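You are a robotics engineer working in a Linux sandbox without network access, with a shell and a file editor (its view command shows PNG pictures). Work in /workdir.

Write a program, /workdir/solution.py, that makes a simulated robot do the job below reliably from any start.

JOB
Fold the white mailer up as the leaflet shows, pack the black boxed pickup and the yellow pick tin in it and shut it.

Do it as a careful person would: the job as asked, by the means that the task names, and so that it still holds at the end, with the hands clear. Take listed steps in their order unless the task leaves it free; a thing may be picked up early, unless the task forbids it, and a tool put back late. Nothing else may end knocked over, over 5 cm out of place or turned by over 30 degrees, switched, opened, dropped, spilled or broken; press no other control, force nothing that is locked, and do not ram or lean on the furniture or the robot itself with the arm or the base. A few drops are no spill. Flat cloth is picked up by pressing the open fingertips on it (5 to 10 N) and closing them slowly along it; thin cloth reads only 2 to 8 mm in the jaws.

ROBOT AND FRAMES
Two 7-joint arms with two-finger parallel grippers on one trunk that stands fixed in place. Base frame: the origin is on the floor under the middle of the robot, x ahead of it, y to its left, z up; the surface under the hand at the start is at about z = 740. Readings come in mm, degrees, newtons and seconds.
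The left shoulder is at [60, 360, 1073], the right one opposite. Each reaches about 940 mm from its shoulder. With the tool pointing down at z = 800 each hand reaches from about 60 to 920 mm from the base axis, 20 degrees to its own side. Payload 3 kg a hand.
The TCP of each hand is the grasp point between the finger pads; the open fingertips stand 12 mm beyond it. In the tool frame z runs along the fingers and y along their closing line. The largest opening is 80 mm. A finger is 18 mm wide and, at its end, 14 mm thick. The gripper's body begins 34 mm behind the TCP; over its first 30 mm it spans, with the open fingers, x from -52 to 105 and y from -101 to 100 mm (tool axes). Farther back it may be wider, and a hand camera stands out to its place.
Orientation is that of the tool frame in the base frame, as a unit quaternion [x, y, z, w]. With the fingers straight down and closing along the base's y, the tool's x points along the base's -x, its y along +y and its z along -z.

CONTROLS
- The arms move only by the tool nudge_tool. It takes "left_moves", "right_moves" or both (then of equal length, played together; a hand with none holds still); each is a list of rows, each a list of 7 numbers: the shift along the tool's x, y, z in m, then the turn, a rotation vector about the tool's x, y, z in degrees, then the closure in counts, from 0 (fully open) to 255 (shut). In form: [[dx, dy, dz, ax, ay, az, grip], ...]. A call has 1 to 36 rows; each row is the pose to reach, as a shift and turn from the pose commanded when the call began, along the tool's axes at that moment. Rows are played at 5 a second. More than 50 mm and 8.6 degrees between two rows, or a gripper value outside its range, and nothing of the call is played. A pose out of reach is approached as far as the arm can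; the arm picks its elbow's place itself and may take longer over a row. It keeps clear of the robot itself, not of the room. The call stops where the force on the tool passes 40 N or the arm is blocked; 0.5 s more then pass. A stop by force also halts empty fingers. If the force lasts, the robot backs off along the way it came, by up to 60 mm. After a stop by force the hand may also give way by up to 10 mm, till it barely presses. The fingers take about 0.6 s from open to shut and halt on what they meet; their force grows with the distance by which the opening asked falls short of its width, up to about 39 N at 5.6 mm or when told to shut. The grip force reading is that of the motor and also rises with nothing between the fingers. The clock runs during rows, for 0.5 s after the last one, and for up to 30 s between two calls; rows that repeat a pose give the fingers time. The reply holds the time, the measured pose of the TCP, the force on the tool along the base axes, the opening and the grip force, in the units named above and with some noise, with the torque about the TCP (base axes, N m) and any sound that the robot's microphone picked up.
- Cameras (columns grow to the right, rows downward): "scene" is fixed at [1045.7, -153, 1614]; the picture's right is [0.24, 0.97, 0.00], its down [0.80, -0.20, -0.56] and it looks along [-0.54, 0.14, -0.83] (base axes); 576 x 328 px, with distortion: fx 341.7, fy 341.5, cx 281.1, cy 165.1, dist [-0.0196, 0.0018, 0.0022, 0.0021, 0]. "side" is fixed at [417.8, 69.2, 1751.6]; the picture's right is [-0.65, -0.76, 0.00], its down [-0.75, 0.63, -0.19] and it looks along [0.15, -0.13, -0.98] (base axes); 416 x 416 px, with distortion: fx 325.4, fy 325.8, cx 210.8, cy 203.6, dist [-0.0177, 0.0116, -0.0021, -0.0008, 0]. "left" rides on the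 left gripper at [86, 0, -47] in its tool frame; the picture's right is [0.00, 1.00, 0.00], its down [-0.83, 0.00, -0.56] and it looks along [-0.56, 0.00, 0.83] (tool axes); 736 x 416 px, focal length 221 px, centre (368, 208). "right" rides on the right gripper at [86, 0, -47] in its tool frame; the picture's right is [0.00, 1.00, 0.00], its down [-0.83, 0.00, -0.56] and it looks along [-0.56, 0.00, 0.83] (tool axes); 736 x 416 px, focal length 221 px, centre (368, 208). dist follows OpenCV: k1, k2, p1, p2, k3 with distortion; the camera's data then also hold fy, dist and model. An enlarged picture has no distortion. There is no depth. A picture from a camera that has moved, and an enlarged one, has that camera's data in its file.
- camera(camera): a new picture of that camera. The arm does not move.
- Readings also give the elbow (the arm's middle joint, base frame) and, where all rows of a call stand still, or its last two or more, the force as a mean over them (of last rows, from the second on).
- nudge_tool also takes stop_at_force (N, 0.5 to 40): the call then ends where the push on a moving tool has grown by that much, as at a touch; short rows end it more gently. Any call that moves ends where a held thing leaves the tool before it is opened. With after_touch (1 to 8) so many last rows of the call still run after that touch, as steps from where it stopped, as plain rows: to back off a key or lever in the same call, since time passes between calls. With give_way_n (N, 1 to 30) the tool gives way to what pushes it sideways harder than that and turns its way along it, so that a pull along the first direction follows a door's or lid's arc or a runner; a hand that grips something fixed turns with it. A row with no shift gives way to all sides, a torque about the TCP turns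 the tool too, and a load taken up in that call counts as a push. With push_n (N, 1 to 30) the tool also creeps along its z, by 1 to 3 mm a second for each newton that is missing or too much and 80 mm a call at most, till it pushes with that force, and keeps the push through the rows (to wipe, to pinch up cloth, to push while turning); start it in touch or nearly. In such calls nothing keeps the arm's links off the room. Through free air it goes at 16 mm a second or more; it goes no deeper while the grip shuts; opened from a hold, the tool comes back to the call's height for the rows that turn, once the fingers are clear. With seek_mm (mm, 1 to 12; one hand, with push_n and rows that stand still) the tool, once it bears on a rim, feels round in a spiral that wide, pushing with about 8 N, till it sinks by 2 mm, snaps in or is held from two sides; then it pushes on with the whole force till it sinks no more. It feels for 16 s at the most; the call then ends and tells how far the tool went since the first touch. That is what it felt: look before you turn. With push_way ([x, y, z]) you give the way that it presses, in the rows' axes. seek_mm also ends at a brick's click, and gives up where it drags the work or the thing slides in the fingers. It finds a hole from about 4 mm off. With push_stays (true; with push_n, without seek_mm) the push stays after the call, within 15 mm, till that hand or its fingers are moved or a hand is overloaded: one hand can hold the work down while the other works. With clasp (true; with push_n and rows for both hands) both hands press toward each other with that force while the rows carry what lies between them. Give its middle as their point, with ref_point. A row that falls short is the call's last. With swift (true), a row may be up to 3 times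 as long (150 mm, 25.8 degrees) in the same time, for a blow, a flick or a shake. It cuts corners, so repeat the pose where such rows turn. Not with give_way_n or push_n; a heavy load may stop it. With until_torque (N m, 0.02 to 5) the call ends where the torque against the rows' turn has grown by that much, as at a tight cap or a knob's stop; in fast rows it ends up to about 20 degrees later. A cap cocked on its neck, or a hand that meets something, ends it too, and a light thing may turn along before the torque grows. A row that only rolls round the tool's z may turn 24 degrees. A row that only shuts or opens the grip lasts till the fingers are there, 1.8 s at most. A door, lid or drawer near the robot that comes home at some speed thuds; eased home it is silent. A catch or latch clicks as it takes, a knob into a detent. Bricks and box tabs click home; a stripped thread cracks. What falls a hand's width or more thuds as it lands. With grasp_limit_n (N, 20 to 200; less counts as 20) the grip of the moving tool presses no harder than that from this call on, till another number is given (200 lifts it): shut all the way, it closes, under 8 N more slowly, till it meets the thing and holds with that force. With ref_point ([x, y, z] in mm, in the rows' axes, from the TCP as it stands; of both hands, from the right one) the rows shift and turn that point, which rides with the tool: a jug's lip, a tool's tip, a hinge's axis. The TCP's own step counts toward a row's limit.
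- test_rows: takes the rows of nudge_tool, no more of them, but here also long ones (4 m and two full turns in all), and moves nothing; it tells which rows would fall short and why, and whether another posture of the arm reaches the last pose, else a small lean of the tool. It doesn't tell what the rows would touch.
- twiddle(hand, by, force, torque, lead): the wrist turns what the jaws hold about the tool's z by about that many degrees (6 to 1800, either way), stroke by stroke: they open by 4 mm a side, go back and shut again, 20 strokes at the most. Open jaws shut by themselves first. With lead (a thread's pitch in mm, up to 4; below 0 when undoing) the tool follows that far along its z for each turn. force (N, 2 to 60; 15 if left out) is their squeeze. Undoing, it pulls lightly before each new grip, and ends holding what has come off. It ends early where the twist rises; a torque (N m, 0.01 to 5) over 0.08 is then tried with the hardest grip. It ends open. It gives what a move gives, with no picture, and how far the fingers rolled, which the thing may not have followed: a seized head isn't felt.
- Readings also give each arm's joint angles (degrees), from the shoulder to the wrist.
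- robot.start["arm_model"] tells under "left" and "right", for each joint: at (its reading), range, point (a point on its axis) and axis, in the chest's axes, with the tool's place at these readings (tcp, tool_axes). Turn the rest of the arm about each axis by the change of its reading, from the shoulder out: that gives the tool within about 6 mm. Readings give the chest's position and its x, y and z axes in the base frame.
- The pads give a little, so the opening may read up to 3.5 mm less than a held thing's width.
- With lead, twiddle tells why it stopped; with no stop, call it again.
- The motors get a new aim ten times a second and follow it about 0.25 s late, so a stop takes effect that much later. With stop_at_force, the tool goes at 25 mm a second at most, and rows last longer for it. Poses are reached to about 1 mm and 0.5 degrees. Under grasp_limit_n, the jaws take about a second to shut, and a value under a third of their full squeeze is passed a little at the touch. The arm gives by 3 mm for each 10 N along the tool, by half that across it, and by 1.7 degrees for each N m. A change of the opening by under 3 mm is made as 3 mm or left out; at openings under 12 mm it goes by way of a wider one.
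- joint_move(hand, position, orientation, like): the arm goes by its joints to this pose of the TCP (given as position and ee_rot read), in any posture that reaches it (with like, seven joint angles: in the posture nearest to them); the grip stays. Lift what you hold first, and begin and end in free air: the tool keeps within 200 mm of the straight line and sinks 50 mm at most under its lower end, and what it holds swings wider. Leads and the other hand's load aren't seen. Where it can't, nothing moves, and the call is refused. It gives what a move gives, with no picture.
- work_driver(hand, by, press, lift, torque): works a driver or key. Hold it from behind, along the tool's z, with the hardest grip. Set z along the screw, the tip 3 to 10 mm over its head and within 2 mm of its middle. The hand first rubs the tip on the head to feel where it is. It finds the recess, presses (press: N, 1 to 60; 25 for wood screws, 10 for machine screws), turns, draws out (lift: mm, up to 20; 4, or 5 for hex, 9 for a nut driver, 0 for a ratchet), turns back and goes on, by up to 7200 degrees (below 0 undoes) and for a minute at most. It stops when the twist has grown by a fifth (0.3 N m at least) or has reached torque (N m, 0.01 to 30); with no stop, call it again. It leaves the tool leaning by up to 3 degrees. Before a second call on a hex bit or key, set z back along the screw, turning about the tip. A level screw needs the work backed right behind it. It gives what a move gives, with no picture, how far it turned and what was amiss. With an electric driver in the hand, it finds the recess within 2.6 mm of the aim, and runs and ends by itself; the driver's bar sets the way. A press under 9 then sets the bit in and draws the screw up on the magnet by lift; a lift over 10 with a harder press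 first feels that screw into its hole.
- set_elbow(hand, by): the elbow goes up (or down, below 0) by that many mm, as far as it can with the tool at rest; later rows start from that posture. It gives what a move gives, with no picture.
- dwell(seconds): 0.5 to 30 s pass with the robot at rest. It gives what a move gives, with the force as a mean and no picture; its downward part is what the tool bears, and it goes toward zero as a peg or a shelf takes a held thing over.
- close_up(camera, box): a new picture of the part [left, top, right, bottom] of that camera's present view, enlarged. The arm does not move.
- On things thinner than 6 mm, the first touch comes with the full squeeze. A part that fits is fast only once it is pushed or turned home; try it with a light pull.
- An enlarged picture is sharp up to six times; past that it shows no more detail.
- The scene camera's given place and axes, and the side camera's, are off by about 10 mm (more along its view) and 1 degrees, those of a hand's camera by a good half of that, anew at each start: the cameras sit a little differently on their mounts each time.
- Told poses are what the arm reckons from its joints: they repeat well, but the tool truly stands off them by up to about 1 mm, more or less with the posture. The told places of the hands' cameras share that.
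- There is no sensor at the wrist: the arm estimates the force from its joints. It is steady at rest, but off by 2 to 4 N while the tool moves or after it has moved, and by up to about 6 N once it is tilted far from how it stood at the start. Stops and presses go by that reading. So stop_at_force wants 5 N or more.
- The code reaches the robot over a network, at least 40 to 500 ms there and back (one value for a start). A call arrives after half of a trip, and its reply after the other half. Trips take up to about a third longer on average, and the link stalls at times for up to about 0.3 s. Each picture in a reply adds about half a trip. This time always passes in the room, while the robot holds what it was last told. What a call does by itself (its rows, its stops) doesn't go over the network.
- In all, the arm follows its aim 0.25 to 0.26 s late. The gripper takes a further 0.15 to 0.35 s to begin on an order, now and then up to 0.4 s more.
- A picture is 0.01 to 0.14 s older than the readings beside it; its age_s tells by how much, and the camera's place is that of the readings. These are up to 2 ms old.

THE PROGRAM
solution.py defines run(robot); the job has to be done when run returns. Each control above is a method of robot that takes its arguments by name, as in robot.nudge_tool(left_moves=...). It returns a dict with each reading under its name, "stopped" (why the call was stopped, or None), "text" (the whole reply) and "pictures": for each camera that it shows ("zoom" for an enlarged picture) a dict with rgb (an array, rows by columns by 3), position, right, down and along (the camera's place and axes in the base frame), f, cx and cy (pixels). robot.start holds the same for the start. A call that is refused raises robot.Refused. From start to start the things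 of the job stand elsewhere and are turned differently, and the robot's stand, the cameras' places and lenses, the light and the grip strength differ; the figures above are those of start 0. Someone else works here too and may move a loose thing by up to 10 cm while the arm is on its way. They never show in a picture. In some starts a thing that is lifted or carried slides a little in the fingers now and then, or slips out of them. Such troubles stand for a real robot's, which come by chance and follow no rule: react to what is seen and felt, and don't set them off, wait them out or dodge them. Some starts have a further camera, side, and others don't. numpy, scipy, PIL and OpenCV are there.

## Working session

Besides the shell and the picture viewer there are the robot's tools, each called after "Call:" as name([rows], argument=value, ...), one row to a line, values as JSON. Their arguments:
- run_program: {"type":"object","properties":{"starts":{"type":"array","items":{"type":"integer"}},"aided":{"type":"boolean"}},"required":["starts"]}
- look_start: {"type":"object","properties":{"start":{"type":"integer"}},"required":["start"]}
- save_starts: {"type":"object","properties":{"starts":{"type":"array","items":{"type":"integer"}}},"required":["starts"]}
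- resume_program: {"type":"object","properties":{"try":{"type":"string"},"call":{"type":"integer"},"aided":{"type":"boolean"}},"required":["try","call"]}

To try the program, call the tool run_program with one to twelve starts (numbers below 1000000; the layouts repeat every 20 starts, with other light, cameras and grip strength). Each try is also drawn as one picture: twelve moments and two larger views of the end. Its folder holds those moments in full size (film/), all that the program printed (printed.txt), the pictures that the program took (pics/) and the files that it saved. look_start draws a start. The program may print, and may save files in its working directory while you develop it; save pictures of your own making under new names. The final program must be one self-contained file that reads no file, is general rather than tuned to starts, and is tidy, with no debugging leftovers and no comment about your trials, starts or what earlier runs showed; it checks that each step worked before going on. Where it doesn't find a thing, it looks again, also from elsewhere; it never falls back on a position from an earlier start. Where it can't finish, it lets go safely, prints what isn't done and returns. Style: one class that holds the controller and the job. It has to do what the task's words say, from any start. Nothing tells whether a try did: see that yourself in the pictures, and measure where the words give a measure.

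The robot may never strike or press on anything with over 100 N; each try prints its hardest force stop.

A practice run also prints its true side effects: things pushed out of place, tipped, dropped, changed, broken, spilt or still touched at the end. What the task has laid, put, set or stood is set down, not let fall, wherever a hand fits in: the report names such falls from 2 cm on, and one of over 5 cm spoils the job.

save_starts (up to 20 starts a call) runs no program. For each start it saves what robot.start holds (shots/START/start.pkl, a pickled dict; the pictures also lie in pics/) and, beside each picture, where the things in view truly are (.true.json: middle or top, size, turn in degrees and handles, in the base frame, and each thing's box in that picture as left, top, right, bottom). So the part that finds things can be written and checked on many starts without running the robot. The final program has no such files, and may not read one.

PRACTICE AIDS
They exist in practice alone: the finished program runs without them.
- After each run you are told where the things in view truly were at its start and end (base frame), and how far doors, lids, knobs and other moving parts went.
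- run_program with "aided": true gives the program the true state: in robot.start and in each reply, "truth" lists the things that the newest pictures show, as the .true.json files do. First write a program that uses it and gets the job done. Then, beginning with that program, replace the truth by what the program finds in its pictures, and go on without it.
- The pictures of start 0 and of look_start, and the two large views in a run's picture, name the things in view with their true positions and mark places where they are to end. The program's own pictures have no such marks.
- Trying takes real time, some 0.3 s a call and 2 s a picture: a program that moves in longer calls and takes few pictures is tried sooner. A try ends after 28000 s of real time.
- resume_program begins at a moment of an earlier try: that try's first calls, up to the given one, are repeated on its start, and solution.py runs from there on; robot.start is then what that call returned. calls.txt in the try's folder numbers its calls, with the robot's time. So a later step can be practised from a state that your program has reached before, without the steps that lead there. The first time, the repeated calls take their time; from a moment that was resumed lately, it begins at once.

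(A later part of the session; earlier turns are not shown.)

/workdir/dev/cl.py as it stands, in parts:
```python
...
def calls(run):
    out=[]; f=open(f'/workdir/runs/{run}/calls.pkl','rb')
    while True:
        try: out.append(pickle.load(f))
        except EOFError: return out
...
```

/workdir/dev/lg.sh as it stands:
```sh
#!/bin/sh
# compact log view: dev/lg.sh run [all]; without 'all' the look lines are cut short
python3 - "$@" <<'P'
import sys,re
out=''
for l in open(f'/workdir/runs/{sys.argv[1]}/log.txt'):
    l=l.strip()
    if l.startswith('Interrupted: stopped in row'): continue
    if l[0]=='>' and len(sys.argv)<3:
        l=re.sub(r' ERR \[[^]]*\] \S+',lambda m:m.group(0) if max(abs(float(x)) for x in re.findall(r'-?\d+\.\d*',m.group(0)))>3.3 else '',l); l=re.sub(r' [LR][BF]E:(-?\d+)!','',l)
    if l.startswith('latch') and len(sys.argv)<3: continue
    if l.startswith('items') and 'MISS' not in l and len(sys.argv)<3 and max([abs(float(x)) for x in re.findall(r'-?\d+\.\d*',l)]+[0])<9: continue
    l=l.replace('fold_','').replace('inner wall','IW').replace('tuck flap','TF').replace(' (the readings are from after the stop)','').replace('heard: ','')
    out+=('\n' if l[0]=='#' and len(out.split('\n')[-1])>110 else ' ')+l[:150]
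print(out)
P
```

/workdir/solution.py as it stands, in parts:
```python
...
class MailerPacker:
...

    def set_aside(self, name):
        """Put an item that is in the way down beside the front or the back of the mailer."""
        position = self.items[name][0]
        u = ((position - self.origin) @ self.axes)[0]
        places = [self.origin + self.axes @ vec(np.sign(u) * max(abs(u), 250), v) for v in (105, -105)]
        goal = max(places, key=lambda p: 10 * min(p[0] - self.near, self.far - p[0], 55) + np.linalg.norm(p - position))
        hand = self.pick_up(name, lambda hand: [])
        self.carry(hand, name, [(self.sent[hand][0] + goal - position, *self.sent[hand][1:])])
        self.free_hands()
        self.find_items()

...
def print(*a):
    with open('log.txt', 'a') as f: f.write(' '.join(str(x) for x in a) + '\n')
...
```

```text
truly, at the end (base frame, mm): white mailer middle [456.0, -48.0, 741.0], turned -90.0 degrees; black boxed pickup middle [461.0, -17.0, 752.0], turned -179.0 degrees; white mailer inside top [460.0, -48.0, 743.0], turned -90.0 degrees; yellow pick tin middle [455.0, -72.0, 751.0], turned -167.0 degrees; white mailer left wall top middle [457.0, 38.0, 801.0], turned to 87.4 degrees (shut 90.0, open 0.0); white mailer right wall top middle [456.0, -133.0, 801.0], turned to 87.9 degrees (shut 90.0, open 0.0); white mailer left lid wing middle [457.0, 30.0, 777.0], turned to 88.9 degrees (shut 90.0, open 0.0); white mailer left outer wall middle [457.0, 41.0, 771.0], turned to 89.5 degrees (shut 90.0, open 0.0); white mailer right lid wing middle [457.0, -125.0, 777.0], turned to 88.9 degrees (shut 90.0, open 0.0); white mailer left front ear middle [426.0, 38.0, 770.0], turned to 89.5 degrees (shut 90.0, open 0.0); white mailer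 right outer wall middle [456.0, -136.0, 771.0], turned to 89.5 degrees (shut 90.0, open 0.0); white mailer right back ear middle [486.0, -133.0, 769.0], turned to 89.5 degrees (shut 90.0, open 0.0); white mailer left inner wall middle [457.0, 34.0, 772.0], turned to 91.9 degrees (shut 90.0, open 0.0); white mailer right inner wall middle [456.0, -129.0, 772.0], turned to 91.4 degrees (shut 90.0, open 0.0); white mailer left back ear middle [486.0, 37.0, 769.0], turned to 89.5 degrees (shut 90.0, open 0.0); white mailer right front ear middle [425.0, -133.0, 770.0], turned to 89.5 degrees (shut 90.0, open 0.0)
truly, parts that move: white mailer left inner wall turns from 90 (shut) to 0 (open) degrees: 0 at the start, 0 to 137.5 on the way, 91.9 at the end; white mailer left lid wing turns from 90 (shut) to 0 (open) degrees: 0 at the start, 0 to 145.3 on the way, 88.9 at the end; white mailer left back ear turns from 90 (shut) to 0 (open) degrees: 0 at the start, -22.2 to 144.1 on the way, 89.5 at the end; white mailer right lid wing turns from 90 (shut) to 0 (open) degrees: 0 at the start, 0 to 146.5 on the way, 88.9 at the end; white mailer left wall top turns from 90 (shut) to 0 (open) degrees: 0 at the start, -5.7 to 88.7 on the way, 87.4 at the end; white mailer right back ear turns from 90 (shut) to 0 (open) degrees: 0 at the start, -22.2 to 142.7 on the way, 89.5 at the end; white mailer left outer wall turns from 90 (shut) to 0 (open) degrees: -0 at the start, -2.1 to 90.6 on the way, 89.5 at the end; white mailer right inner wall turns from 90 (shut) to 0 (open) degrees: 0 at the start, 0 to 137.5 on the way, 91.4 at the end

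start 61: the program ran to its end; ended at 1381 s after 554 calls; force stops 0; side effects: none; picture: runs/106_start61/film.png
truly, at the start (base frame, mm): white mailer middle [405.0, 94.0, 741.0], turned -86.0 degrees; black boxed pickup middle [483.0, 349.0, 749.0], turned -71.0 degrees; white mailer inside top [409.0, 94.0, 743.0], turned -86.0 degrees; yellow pick tin middle [458.0, -303.0, 748.0], turned -120.0 degrees; mailer leaflet middle [843.0, 5.0, 873.0], turned -92.0 degrees; white mailer right lid wing middle [577.0, 6.0, 741.0], turned to 0.0 degrees (shut 90.0, open 0.0); white mailer right back ear middle [494.0, -9.0, 741.0], turned to 0.0 degrees (shut 90.0, open 0.0); white mailer left back ear middle [480.0, 207.0, 741.0], turned to 0.0 degrees (shut 90.0, open 0.0); white mailer left wall top middle [395.0, 244.0, 741.0], turned to 0.0 degrees (shut 90.0, open 0.0); white mailer left lid wing middle [564.0, 203.0, 741.0], turned to 0.0 degrees (shut 90.0, open 0.0); white mailer left outer wall middle [397.0, 211.0, 741.0], turned to -0.0 degrees (shut 90.0, open 0.0); white mailer left inner wall middle [393.0, 276.0, 741.0], turned to 0.0 degrees (shut 90.0, open 0.0); white mailer right inner wall middle [417.0, -89.0, 741.0], turned to 0.0 degrees (shut 90.0, open 0.0); white mailer right wall top middle [415.0, -57.0, 741.0], turned to 0.0 degrees (shut 90.0, open 0.0); white mailer tuck flap middle [648.0, 110.0, 741.0], turned to -0.0 degrees (shut 90.0, open 0.0); white mailer back wall middle [488.0, 99.0, 741.0], turned to -0.0 degrees (shut 90.0, open 0.0)
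truly, at the end (base frame, mm): white mailer middle [447.0, 3.0, 741.0], turned -92.0 degrees; black boxed pickup middle [452.0, 33.0, 752.0], turned -2.0 degrees; white mailer inside top [451.0, 3.0, 743.0], turned -92.0 degrees; yellow pick tin middle [442.0, -21.0, 751.0], turned -167.0 degrees; white mailer left wall top middle [450.0, 88.0, 801.0], turned to 87.9 degrees (shut 90.0, open 0.0); white mailer right wall top middle [444.0, -82.0, 801.0], turned to 87.7 degrees (shut 90.0, open 0.0); white mailer left lid wing middle [451.0, 80.0, 777.0], turned to 89.0 degrees (shut 90.0, open 0.0); white mailer left outer wall middle [451.0, 92.0, 771.0], turned to 89.5 degrees (shut 90.0, open 0.0); white mailer left front ear middle [420.0, 89.0, 770.0], turned to 89.5 degrees (shut 90.0, open 0.0); white mailer left inner wall middle [450.0, 84.0, 772.0], turned to 91.4 degrees (shut 90.0, open 0.0); white mailer right lid wing middle [445.0, -74.0, 777.0], turned to 89.0 degrees (shut 90.0, open 0.0); white mailer right back ear middle [474.0, -83.0, 769.0], turned to 89.5 degrees (shut 90.0, open 0.0); white mailer right outer wall middle [444.0, -85.0, 771.0], turned to 89.5 degrees (shut 90.0, open 0.0); white mailer right inner wall middle [444.0, -78.0, 772.0], turned to 91.6 degrees (shut 90.0, open 0.0); white mailer left back ear middle [480.0, 87.0, 769.0], turned to 89.5 degrees (shut 90.0, open 0.0); white mailer right front ear middle [414.0, -81.0, 770.0], turned to 89.5 degrees (shut 90.0, open 0.0)
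truly, parts that move: white mailer right lid wing turns from 90 (shut) to 0 (open) degrees: 0 at the start, 0 to 145.8 on the way, 89 at the end; white mailer right back ear turns from 90 (shut) to 0 (open) degrees: 0 at the start, -20.7 to 143.4 on the way, 89.5 at the end; white mailer left back ear turns from 90 (shut) to 0 (open) degrees: 0 at the start, -20.7 to 143.9 on the way, 89.5 at the end; white mailer left wall top turns from 90 (shut) to 0 (open) degrees: 0 at the start, -5.4 to 89.2 on the way, 87.9 at the end; white mailer left lid wing turns from 90 (shut) to 0 (open) degrees: 0 at the start, 0 to 146.5 on the way, 89 at the end; white mailer left outer wall turns from 90 (shut) to 0 (open) degrees: -0 at the start, -1.9 to 90.6 on the way, 89.5 at the end; white mailer left inner wall turns from 90 (shut) to 0 (open) degrees: 0 at the start, 0 to 137 on the way, 91.4 at the end; white mailer right inner wall turns from 90 (shut) to 0 (open) degrees: 0 at the start, 0 to 136.8 on the way, 91.6 at the end
```

```bash
cd /workdir && cp -r src dev/src_106 && cp solution.py dev/good_106_see.py
cat > dev/ops.sh <<'P'
#!/bin/sh
# dev/ops.sh runprefix: only the unusual parts of each try's log
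for d in /workdir/runs/$1*; do python3 - $d <<'Q'
import sys,re,collections
L=[l.strip() for l in open(sys.argv[1]+'/log.txt')]
ops=collections.Counter(re.sub(r'^#\d+ |\[.*','',l).strip().replace('fold_','').replace('inner wall','IW').replace('tuck flap','TF') for l in L if l[0]=='#')
odd=['%s x%d'%(k,n) for k,n in ops.items() if n>(2 if k.startswith(('curl','slide')) else 1) or k.startswith(('drag','set_aside'))]
odd+=[l[:90] for l in L if re.search('STOP|SHORT|ROUTE|BAD|MISS|Interrupted|Not done|False|thud|crack',l)]
odd+=['latch x%d'%len(l.split()) for l in L if l.startswith('latch') and not l.split()[min(7,len(l.split())-1)].endswith('**')]
q=[float(x) for l in L for x in re.findall(r' q(\d\.\d+)',l)]
print(sys.argv[1].split('_')[-1],'qmin %.2f'%min(q),*[l for l in L if l.startswith('inside') and 0],' | '.join(odd))
Q
done
P
sh dev/ops.sh 106_; for s in 64 72 76; do sh dev/lg.sh 106_start$s | tail -4; done
```

```text
start60 qmin 0.79 pack pick tin x2 | Interrupted: the pick tin does not go into the box
start61 qmin 0.80 
start64 qmin 0.83 slide x3
start69 qmin 0.83 pack pickup x2 | Interrupted: the pickup is not held well
start70 qmin 0.82 
start71 qmin 0.70 
start72 qmin 0.84 
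start73 qmin 0.84 pack pickup x2 | Interrupted: the pickup is not held well
start74 qmin 0.74 slide x4 | ear right back x2 | Interrupted: no arm gets there
start76 qmin 0.79 slide x3
start78 qmin 0.74 
start79 qmin 0.84 slide x3
#347 ear left front >22 434,1,-89 LFE=92 q0.84 TF:22! #374 roll_wall left click, click >24 432,2,-89 FW=90 BW=88 TF=23 LBE=82 LLW=-1 LOW=89 LWT=90 LIW=91 RBE=86 q0.87
#413 roll_wall right click, click >25 428,2,-89 RBE=83 RLW=-0 ROW=91 RWT=90 RIW=88 q0.83 #456 pack pick tin >28 428,2,-89  q0.90 inside29 pick tin True
#491 pack pickup >32 428,2,-89 RFE=91 q0.88 RIW:91! inside33 pickup True #517 wing left >34 426,2,-89 LLW=89 LIW=88 q0.88 RIW:91!
#539 wing right >35 424,4,-89 RLW=90 q0.89 RIW:92! #560 shut >36 412,3,-89 lid=89 TF=78 LFE=90 q0.96 RIW:92! END 1492 s cpu 42
#351 roll_wall left click, click >23 468,-148,-89 BW=87 LOW=89 LWT=90 LIW=90 q0.84 #389 roll_wall right click, click >24 470,-151,-89 LBE=83 ROW=90 RWT=90 RIW=88 q0.85
#431 pack pick tin >27 470,-151,-89 lid=6 TF=15 q0.84 lid:0! inside28 pick tin True #464 pack pickup >31 470,-151,-89  q0.84 lid:0! RIW:91! inside32 pickup True
#489 wing left >33 471,-151,-89 lid=1 LLW=86 RBE=86 q0.84 #512 wing right >34 472,-150,-89 RBE=83 RLW=86 q0.90 RIW:91!
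#533 shut >35 459,-151,-89 BW=91 lid=89 TF=93 q0.94 RIW:92! END 1526 s cpu 39
#332 ear left back >21 462,-146,-91 lid=1 LBE=86 RIW=12 q0.90 #351 ear left front >22 461,-146,-91 LFE=88 q0.91
#378 roll_wall left click, click >24 459,-145,-91 FW=90 BW=88 TF=22 LBE=83 LOW=89 LWT=90 LIW=91 q0.90 #416 roll_wall right click, click >25 457,-147,-91 lid=6 TF=19 RBE=81 RLW=3 ROW=90 RWT=90 RIW=88 q0.82 lid:1!
#459 pack pick tin >28 457,-147,-91  q0.79 lid:1! inside29 pick tin True #492 pack pickup >32 457,-147,-91 LBE=80 q0.83 lid:1! inside33 pickup True
#517 wing left >34 455,-147,-92 lid=3 LLW=84 q0.84 #539 wing right >35 454,-145,-92 LBE=83 RLW=87 q0.89 #560 shut >36 446,-147,-93 BW=91 lid=90 TF=82 q0.93 LLW:89! RIW:91! END 1586 s cpu 44
```

View /workdir/runs/106_start76/film.png

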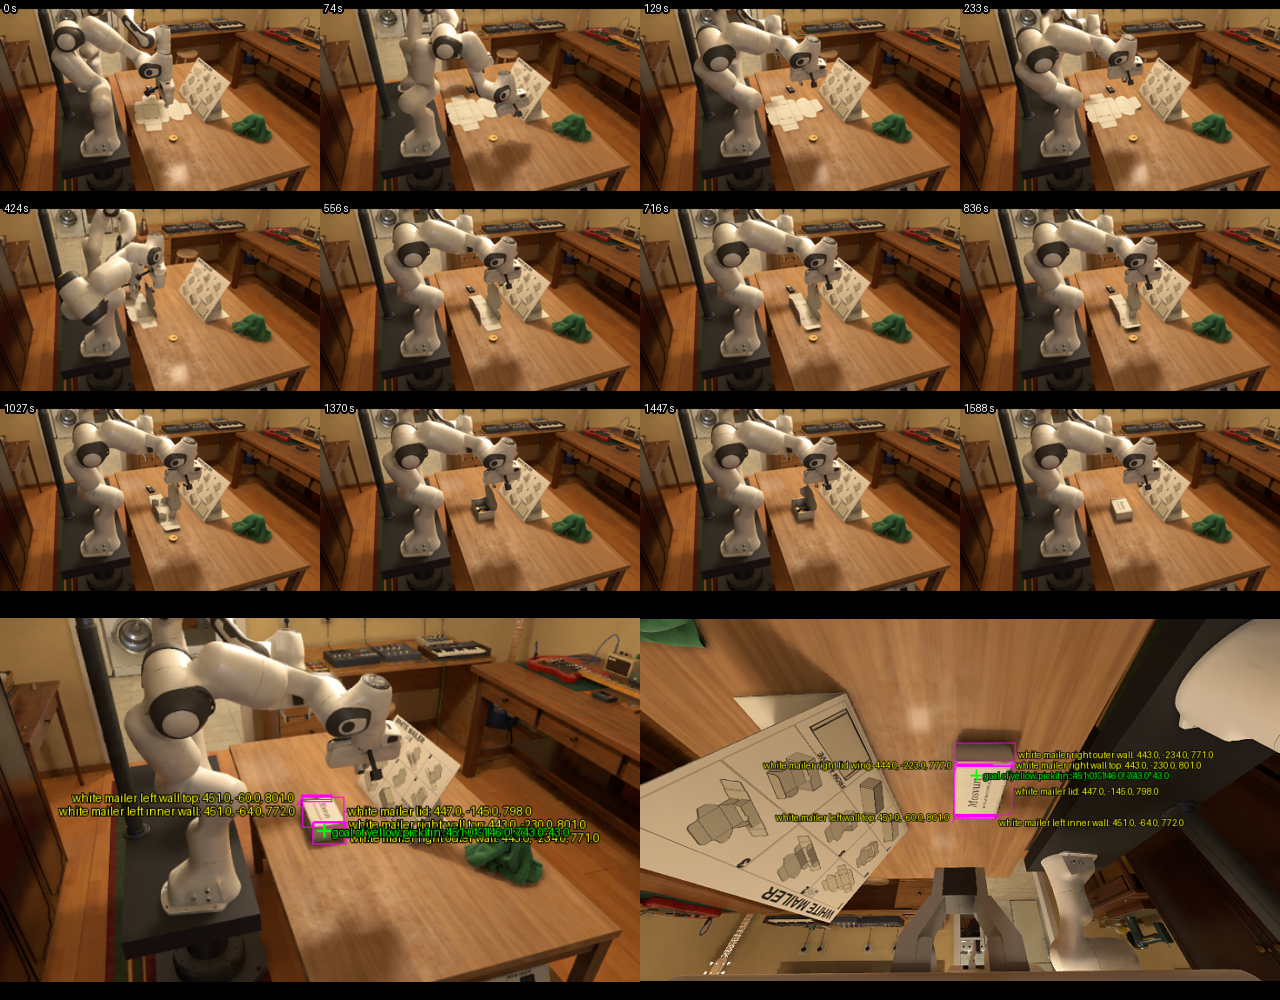

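```bash
cd /workdir && PYTHONPATH=dev:$PYTHONPATH python3 - <<'P'
from cl import *
for run in ('106_start76','105_start55','105_start59'):
    seen=None
    for c in calls(run):
        T={t['name']:t for t in c['reply'].get('truth') or []}
        if 'yellow pick tin' in T and 'white mailer' in T: seen=(c['n'],c['op'],np.subtract(T['yellow pick tin']['centre'],T['white mailer']['centre']))
    print(run,seen)
P
for s in 60 69 73; do n=$(grep -B12 -m1 Interrupted runs/106_start$s/log.txt | grep '^#' | tail -1 | sed 's/#\([0-9]*\).*/\1/'); echo "== $s $n"; python3 dev/bx.py 106_start$s $((n+4)) $((n+14)) tin pickup | cut -c1-170; done; sh dev/lg.sh 106_start74 | sed -n 4,9p
```

```text
106_start76 (580, 'shut', array([ -5., -26.,  10.]))
105_start55 (574, 'shut', array([ -2., -24.,  10.]))
105_start59 (609, 'shut', array([ -3., -24.,  10.]))
== 60 420
424 nudge r [321. 144.  65.] w75 F2 472,-18,-91 pickup[-312.  133.    9.] tin[322. 141.   8.] 
426 nudge r [322. 143.   7.] w75 F3 472,-18,-91 pickup[-312.  133.    9.] tin[322. 141.   8.] 
427 nudge r [322. 143.   7.] w48 F3 472,-18,-91 pickup[-312.  133.    9.] tin[323. 141.   8.] 
428 nudge r [322. 143.   7.] w48 F3 472,-18,-91 pickup[-312.  133.    9.] tin[323. 141.   8.] 
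429 nudge r [323. 142.  44.] w48 F-1 472,-18,-91 pickup[-312.  133.    9.] tin[323. 140.  45.] 
430 nudge r [265. -20.  90.] w48 F1 472,-18,-91 pickup[-312.  133.    9.] tin[265. -22.  91.] 
431 nudge r [185. -23.  90.] w37 F2 472,-18,-91 pickup[-312.  133.    9.] tin[228. -23.   8.] stopped in row 4 (right hand): the held thing left the tool; the comma
432 nudge r [24. -3. 84.] w0 F2 472,-18,-91 pickup[-312.  133.    9.] tin[228. -23.   8.] 
433 nudge r [265. -20.  90.] w0 F3 472,-18,-91 pickup[-312.  133.    9.] tin[228. -23.   8.] 
434 nudge r [265. -20.  90.] w8 F3 472,-18,-91 pickup[-312.  133.    9.] tin[228. -23.   8.] 
== 69 452
456 nudge l [-428.  128.    9.] w66 F2 497,-64,-91 pickup[-437.  136.    9.] tin[23. -3. 11.] 
457 nudge l [-428.  128.    9.] w39 F2 497,-64,-91 pickup[-435.  137.    9.] tin[23. -3. 11.] 
458 nudge l [-428.  128.    9.] w39 F2 497,-64,-91 pickup[-435.  137.    9.] tin[23. -3. 11.] 
459 nudge l [-428.  128.   45.] w39 F-2 497,-64,-91 pickup[-435.  136.   44.] tin[23. -3. 11.] 
460 nudge l [-329.   33.   72.] w5 F0 497,-64,-91 pickup[-360.   68.    9.] tin[23. -3. 11.] stopped in row 7 (left hand): the held thing left the tool; the comman
461 nudge l [-265.  -29.   89.] w0 F0 497,-64,-91 pickup[-360.   68.    9.] tin[23. -3. 11.] 
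462 nudge l [-265.  -28.   90.] w8 F1 497,-64,-91 pickup[-360.   68.    9.] tin[23. -3. 11.] 
463 nudge l [-266.  -29.  119.] w8 F-1 497,-64,-91 pickup[-360.   68.    9.] tin[23. -3. 11.] 
464 nudge l [-302.  121.  110.] w8 F1 497,-64,-91 pickup[-360.   68.    9.] tin[23. -3. 11.] 
465 joint l [-200.  -39.  306.] w8 F-1 497,-64,-91 pickup[-360.   68.    9.] tin[23. -3. 11.] 
== 73 459
463 nudge l [-319.    8.   65.] w66 F2 462,-20,-88 pickup[-314.    5.    9.] tin[24. -4. 11.] 
465 nudge l [-319.   10.    9.] w66 F0 462,-20,-88 pickup[-314.    5.    9.] tin[24. -4. 11.] 
466 nudge l [-319.   10.    9.] w39 F0 462,-20,-88 pickup[-314.    5.    9.] tin[24. -4. 11.] 
467 nudge l [-319.   10.    9.] w39 F0 462,-20,-88 pickup[-314.    5.    9.] tin[24. -4. 11.] 
468 nudge l [-319.   10.   45.] w39 F-1 462,-20,-88 pickup[-314.    6.   45.] tin[24. -4. 11.] 
469 nudge l [-303.   -0.   57.] w24 F1 462,-20,-88 pickup[-302.    1.    9.] tin[24. -4. 11.] stopped in row 5 (left hand): the held thing left the tool; the comman
470 nudge l [-265.  -28.   90.] w0 F-1 462,-20,-88 pickup[-302.    1.    9.] tin[24. -4. 11.] 
471 nudge l [-265.  -28.   90.] w8 F-1 462,-20,-88 pickup[-302.    1.    9.] tin[24. -4. 11.] 
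472 nudge l [-264.  -28.  120.] w8 F-1 462,-20,-88 pickup[-302.    1.    9.] tin[24. -4. 11.] 
473 nudge l [-295.  164.  109.] w8 F1 462,-20,-88 pickup[-302.    1.    9.] tin[24. -4. 11.] 
#151 back_wall >12 327,-162,-90 BW=87 lid=4 LBE=-11 RBE=-10 q0.92 #183 slide [ 462.8 -190. ] >14 461,-190,-90 BW=81 TF=38 q0.79 TF:22!
#210 front_wall >15 462,-191,-89 FW=88 TF=43 LFE=-13 RFE=-13 q0.75 TF:22! #236 curl left IW >17 463,-195,-89 LIW=13 q0.76 TF:22!
#256 curl left IW >18 463,-197,-89 LIW=23 q0.74 TF:22! #274 curl right IW >19 463,-192,-89 TF=22 RIW=11 q0.80 #292 curl right IW >20 464,-190,-89 RIW=23 q0.81
#310 ear right back >21 463,-190,-89 BW=77 LIW=11 RBE=70 q0.81 #329 ear right back >22 464,-191,-89 lid=1 TF=27 LLW=3 RBE=86 q0.84 TF:22!
#348 ear right front >23 462,-191,-89 TF=22 RFE=89 q0.84 #370 ear left back >24 462,-192,-89 BW=80 LBE=83 LLW=-0 RIW=11 q0.79
#389 ear left front >25 460,-191,-90 LFE=92 q0.82 #417 roll_wall left click, click >27 458,-191,-90 BW=88 LOW=89 LWT=90 LIW=91 q0.85
```

```bash
cd /workdir; sed -n '/^def make_view/,$p' src/b_vision.py | sed -n '1,45p'; sed -n '/^def spot_item/,$p' src/b_vision.py; cat dev/vl.py; grep -h -A1 "pack pick" runs/10[56]_*/log.txt | grep items | awk '{$1="";print}' | sed 's/  */ /g' | tr '\n' ';'
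```

```text
def make_view(picture, hand, tool_axes, near, far):
    """A hand camera's data, and maps from 0 to 1 of what its picture shows.

    The fingers count as 0.5, and so does what is pale outside the free table from x = near to far.
    """
    view = {"hand": hand, "tool": tool_axes, "position": np.array(picture["position"], float), "f": picture["f"],
            "axes": np.array([picture[key] for key in ("right", "down", "along")], float),
            "centre": np.array([picture["cx"], picture["cy"]])}
    rgb = cv2.GaussianBlur(picture["rgb"].astype(np.float32), (0, 0), 0.7) + 4
    red, green, blue = cv2.split(rgb)
    rays = rays_through(view, np.dstack(np.indices(red.shape)[::-1]))
    x = view["position"][0] + (view["position"][2] - TABLE) * rays[..., 0] / np.maximum(-rays[..., 2], 0.01)
    clear, hue = rays @ tool_axes @ vec(1, 0, 1.33) > 0, np.log(blue / red)
    wooden = clear & (hue > -1.25) & (hue < -0.72)
    wood = np.median(rgb[wooden], 0) if wooden.any() else vec(160, 108, 63)
    tint, light = (hue - np.log(wood[2] / wood[0])) / 0.4, red / wood[0]
    pale = np.clip(tint, 0, 1)
    yellow = np.clip(np.log(green / blue * wood[2] / wood[1]) / 0.4, 0, 1) * (green / wood[1] > 0.9 * light)
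    dark = np.maximum(np.clip((0.45 - light) / 0.15, 0, 1), pale * np.clip((0.85 - light) / 0.2, 0, 1))
    label = np.clip((tint - 0.9) / 0.2, 0, 1) * cv2.dilate(dark, np.ones((13, 13)))
    card = np.minimum(pale * np.clip((light - 0.2) / 0.15, 0, 1), np.where((near < x) & (x < far - 10), 1, 0.5))
    maps = {"clear": np.ones_like(red), "light": light, "card": card, TIN: yellow * (light > 0.3),
            PICKUP: cv2.morphologyEx(np.maximum(dark, label), cv2.MORPH_CLOSE, np.ones((5, 5)))}
    view.update({name: np.where(clear, image, 0.5).astype(np.float32) for name, image in maps.items()})
    white = green + blue - red * np.float32((wood[1] + wood[2]) / wood[0])
    view["slope"] = np.dstack(np.gradient(white)[::-1]) * (4 / cv2.GaussianBlur(red, (0, 0), 4))[..., None]
    return view


def remount(view, error):
    """A view corrected for its camera's shift and turn on the mount."""
    tool = view["tool"]
    return {**view, "position": view["position"] + tool @ error[:3], "axes": view["axes"] @ turn(tool @ error[3:], 1).T}


def grid(centre, radius, step):
    line = np.arange(-(radius // step), radius // step + 1) * step
    return centre + np.array([vec(x, y) for x in line for y in line if np.hypot(x, y) <= radius])


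def best_place(views, key, on, off, places, yaws):
    """(contrast, position, yaw) where a map is highest at the dots `on` and lowest at the dots `off`."""
    def mean(dots):
        return np.mean([sample(view[key], project(view, places[:, None] + dots), 0.5).mean(1) for view in views], 0)

def spot_item(view, name, places):
    """(contrast, position, yaw) of what looks most like an item, by its colour."""
    outline, top = item_outline(name), ITEM_SIZE[name][2] * UP
    on, off = np.vstack([0.8 * outline[::2], 0.5 * outline[::3]]) + top, outline + 14 * unit(outline) + top / 2
    return best_place([view], name, on, off, places, range(0, 180, 15) if name == PICKUP else [0])


def trace_item(view, name, position, yaw):
    """(position, yaw) of an item from its outline, near a rough place."""
    length, width, height = ITEM_SIZE[name]
    points = np.vstack([item_outline(name), item_outline(name) + height * UP])
    pixels = project(view, points @ turn(UP, yaw).T + position).astype(np.float32)
    hull = cv2.convexHull(pixels)
    rim = points[[cv2.pointPolygonTest(hull, pixel, True) < 0.3 for pixel in pixels.tolist()]]
    on, off = (np.vstack([rim * (1 + sense * margin * vec(2 / length, 2 / width)) for margin in (1, 3, 5)])
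               for sense in (-1, 1))
    return best_place([view], name, on, off, grid(position, 14, 1), yaw + np.arange(-15, 16, 1.5) * (name == PICKUP))[1:]


"helpers to load looks"
import sys,os,pickle,glob,numpy as np,cv2,time
os.chdir('/workdir'); np.set_printoptions(precision=1,suppress=True,linewidth=170)
G={}; exec(''.join(open(f'src/{n}.py').read() for n in 'a_geometry b_vision c_control d_look e_job'.split()),G); globals().update({k:v for k,v in G.items() if k[0]!='_'})
def load(f):
    d=pickle.load(open(f,'rb'))
    for v in d['views']: v['rgb']=cv2.imdecode(v['png'],1)
    return d
def sheet(ims,name,cols=2):
    ims=list(ims)+[ims[0]*0]*(-len(ims)%cols)
    cv2.imwrite(name,np.vstack([np.hstack(ims[i:i+cols]) for i in range(0,len(ims),cols)])[...,::-1])
_load=load
def load(f):
    d=_load(f)
    for i,v in enumerate(d['views']):
        w=make_view({'position':v['position'],'right':v['axes'][0],'down':v['axes'][1],'along':v['axes'][2],'f':v['f'],'cx':v['centre'][0],'cy':v['centre'][1],'rgb':v['rgb']},v['hand'],v['tool'],d['state']['near'] or 0,d['state']['far'] or 2000); w['rgb']=v['rgb']; d['views'][i]=w
    return d
def packer(d,**over):
    b=MailerPacker.__new__(MailerPacker); b.__dict__.update(pickle.loads(pickle.dumps(d['state']))); b.__dict__.update(over); return b
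def draw(b,v,scale=1):
    v=b.corrected([v])[0]; im=cv2.resize(v['rgb'],None,fx=scale,fy=scale,interpolation=cv2.INTER_CUBIC); m=edge_marks(v,stacked_frames(b.angles,b.origin,b.axes),2)
    for p,o,r in zip(m[2],m[4],m[5].max(1)): cv2.circle(im,tuple(np.round((p+.5)*scale-.5).astype(int).tolist()),1,(255,0,0) if r<.15 else (0,200,0) if o else (0,80,255),-1)
    return im
def short(k): return k if k == 'lid' else ''.join(w[0] for w in k.split()).upper()
 pick tin err [ 1.5 -0. ] -0; pickup err [-1.5 2.2] 0; pick tin err [ 3.6 -2. ] 0; pickup err [-1.4 1.3] 0; pick tin err [-0.3 0.2] 0; pickup err [-4.3 3.3] -2; pick tin err [ 3.3 -0.2] 0; pickup err [-2.7 2.4] 0; pick tin err [-1. 2.] -0; pickup err [-4. 1.7] -2; pick tin err [1.3 1.5] -0; pickup err [-9.7 5.4] -3; pick tin err [0.7 3.5] 0; pickup err [-4.3 -2.5] -0; pick tin err [-2.1 -0.3] 0; pickup err [-0.1 2.7] 0; pick tin err [1. 1.6] -0; pickup err [-1. 1.6] 1; pick tin err [ 1.8 -0.8] -0; pickup err [ 1.8 -2.7] 0; pick tin err [3.2 1.4] 0; pickup err [-1.8 1.2] 0; pickup err [-9.8 2.3] -1; pick tin err [-3.3 -0.2] 0; pickup err [0.7 4.1] -1; pick tin err [ 1.5 -0.5] 0; pick tin err [ 0.5 -0.8] 0; pickup err [-0.5 0.3] 0; pick tin err [ 1.2 -0.2] -0; pickup err [-0.8 1.7] -1; pick tin err [ 3.5 -2.2] -0; pickup err [-1.5 0.9] 0; pick tin err [3.6 3.9] 0; pickup err [-1.4 -4.3] 0; pickup err [-0.4 -2.1] -0; pick tin err [ 0.8 -0.1] -0; pickup err [-1.2 1.5] 1; pick tin err [-1. -0.5] 0; pickup err [-1. 0.7] -2; pick tin err [ 2.4 -1.8] -0; pickup err [-1.6 2.4] 0; pick tin err [-0. 1.] 0; pickup err [-1. -1.2] -0; pickup err [-0. -0.2] 0; pick tin err [-0.2 2.1] -0; pickup err [-3.2 3. ] -2; pick tin err [ 0.6 -0.8] -0; pickup err [ 0.6 -0.5] -2; pick tin err [0.3 0.4] -0; pickup err [-2.7 1.6] -1; pick tin err [-0.9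 0.3] 0; pickup err [2.1 4.3] -2;
```

```bash
cd /workdir && sh dev/lg.sh 106_start74 | tail -5; grep -B3 -A6 "no arm gets" runs/106_start74/log.txt
```

```text
#348 ear right front >23 462,-191,-89 TF=22 RFE=89 q0.84 #370 ear left back >24 462,-192,-89 BW=80 LBE=83 LLW=-0 RIW=11 q0.79
#389 ear left front >25 460,-191,-90 LFE=92 q0.82 #417 roll_wall left click, click >27 458,-191,-90 BW=88 LOW=89 LWT=90 LIW=91 q0.85
#455 roll_wall right click, click >28 456,-193,-90 lid=5 RBE=81 RLW=3 ROW=90 RWT=90 RIW=88 q0.77 lid:0! #497 pack pick tin >31 455,-193,-90 TF=19 q0.75 lid:0! inside32 pick tin True
#532 pack pickup >35 456,-193,-90 LBE=80 LIW=89 q0.76 lid:0! inside36 pickup True #557 wing left >37 453,-193,-91 lid=1 LLW=87 q0.78
#579 wing right >38 451,-192,-91 LBE=83 RLW=88 q0.87 #600 shut >39 436,-192,-91 FW=91 BW=91 lid=90 TF=90 q1.00 END 1561 s cpu 53
#15 slide [ 314.8 -150. ]
  >5 320,-155,-88  q1.00
#40 slide [ 314.8 -150. ]
Interrupted: no arm gets there
  >6 320,-155,-88  q1.00
  items7 pickup err [-1.2  1.3] 0 pick tin err [-1.2  0.3] -0
#58 curl tuck flap
  >8 314,-155,-88 TF=14 q1.00
#81 curl tuck flap
  >9 307,-157,-88 TF=22 q1.00
```

```bash
cd /workdir; ls; ls dev; wc -l src/*.py; diff -r src dev/src_106 && echo same
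```

```text
__pycache__
dev
pics
runs
shots
solution.py
src
start0
summ.py
aid.py
arms.pkl
base.py
bx.py
cam.py
cl.py
dry.py
dryall.sh
drysum.py
ds.py
ed.py
feas.py
fitk.py
glitch.py
good_101_see.py
good_104_see.py
good_106_see.py
jm.py
keep.py
keep2.py
kin.py
lg.sh
lib.py
mk.sh
nulls.py
ops.py
ops.sh
p.sh
pr.sh
rect.py
res.py
room.py
src_101
src_104
src_105
src_106
vi.py
vl.py
vo.py
vp.py
vs.py
vsall.sh
vt.py
  375 src/a_geometry.py
  243 src/b_vision.py
  330 src/c_control.py
  167 src/d_look.py
  642 src/e_job.py
 1757 total
same
```

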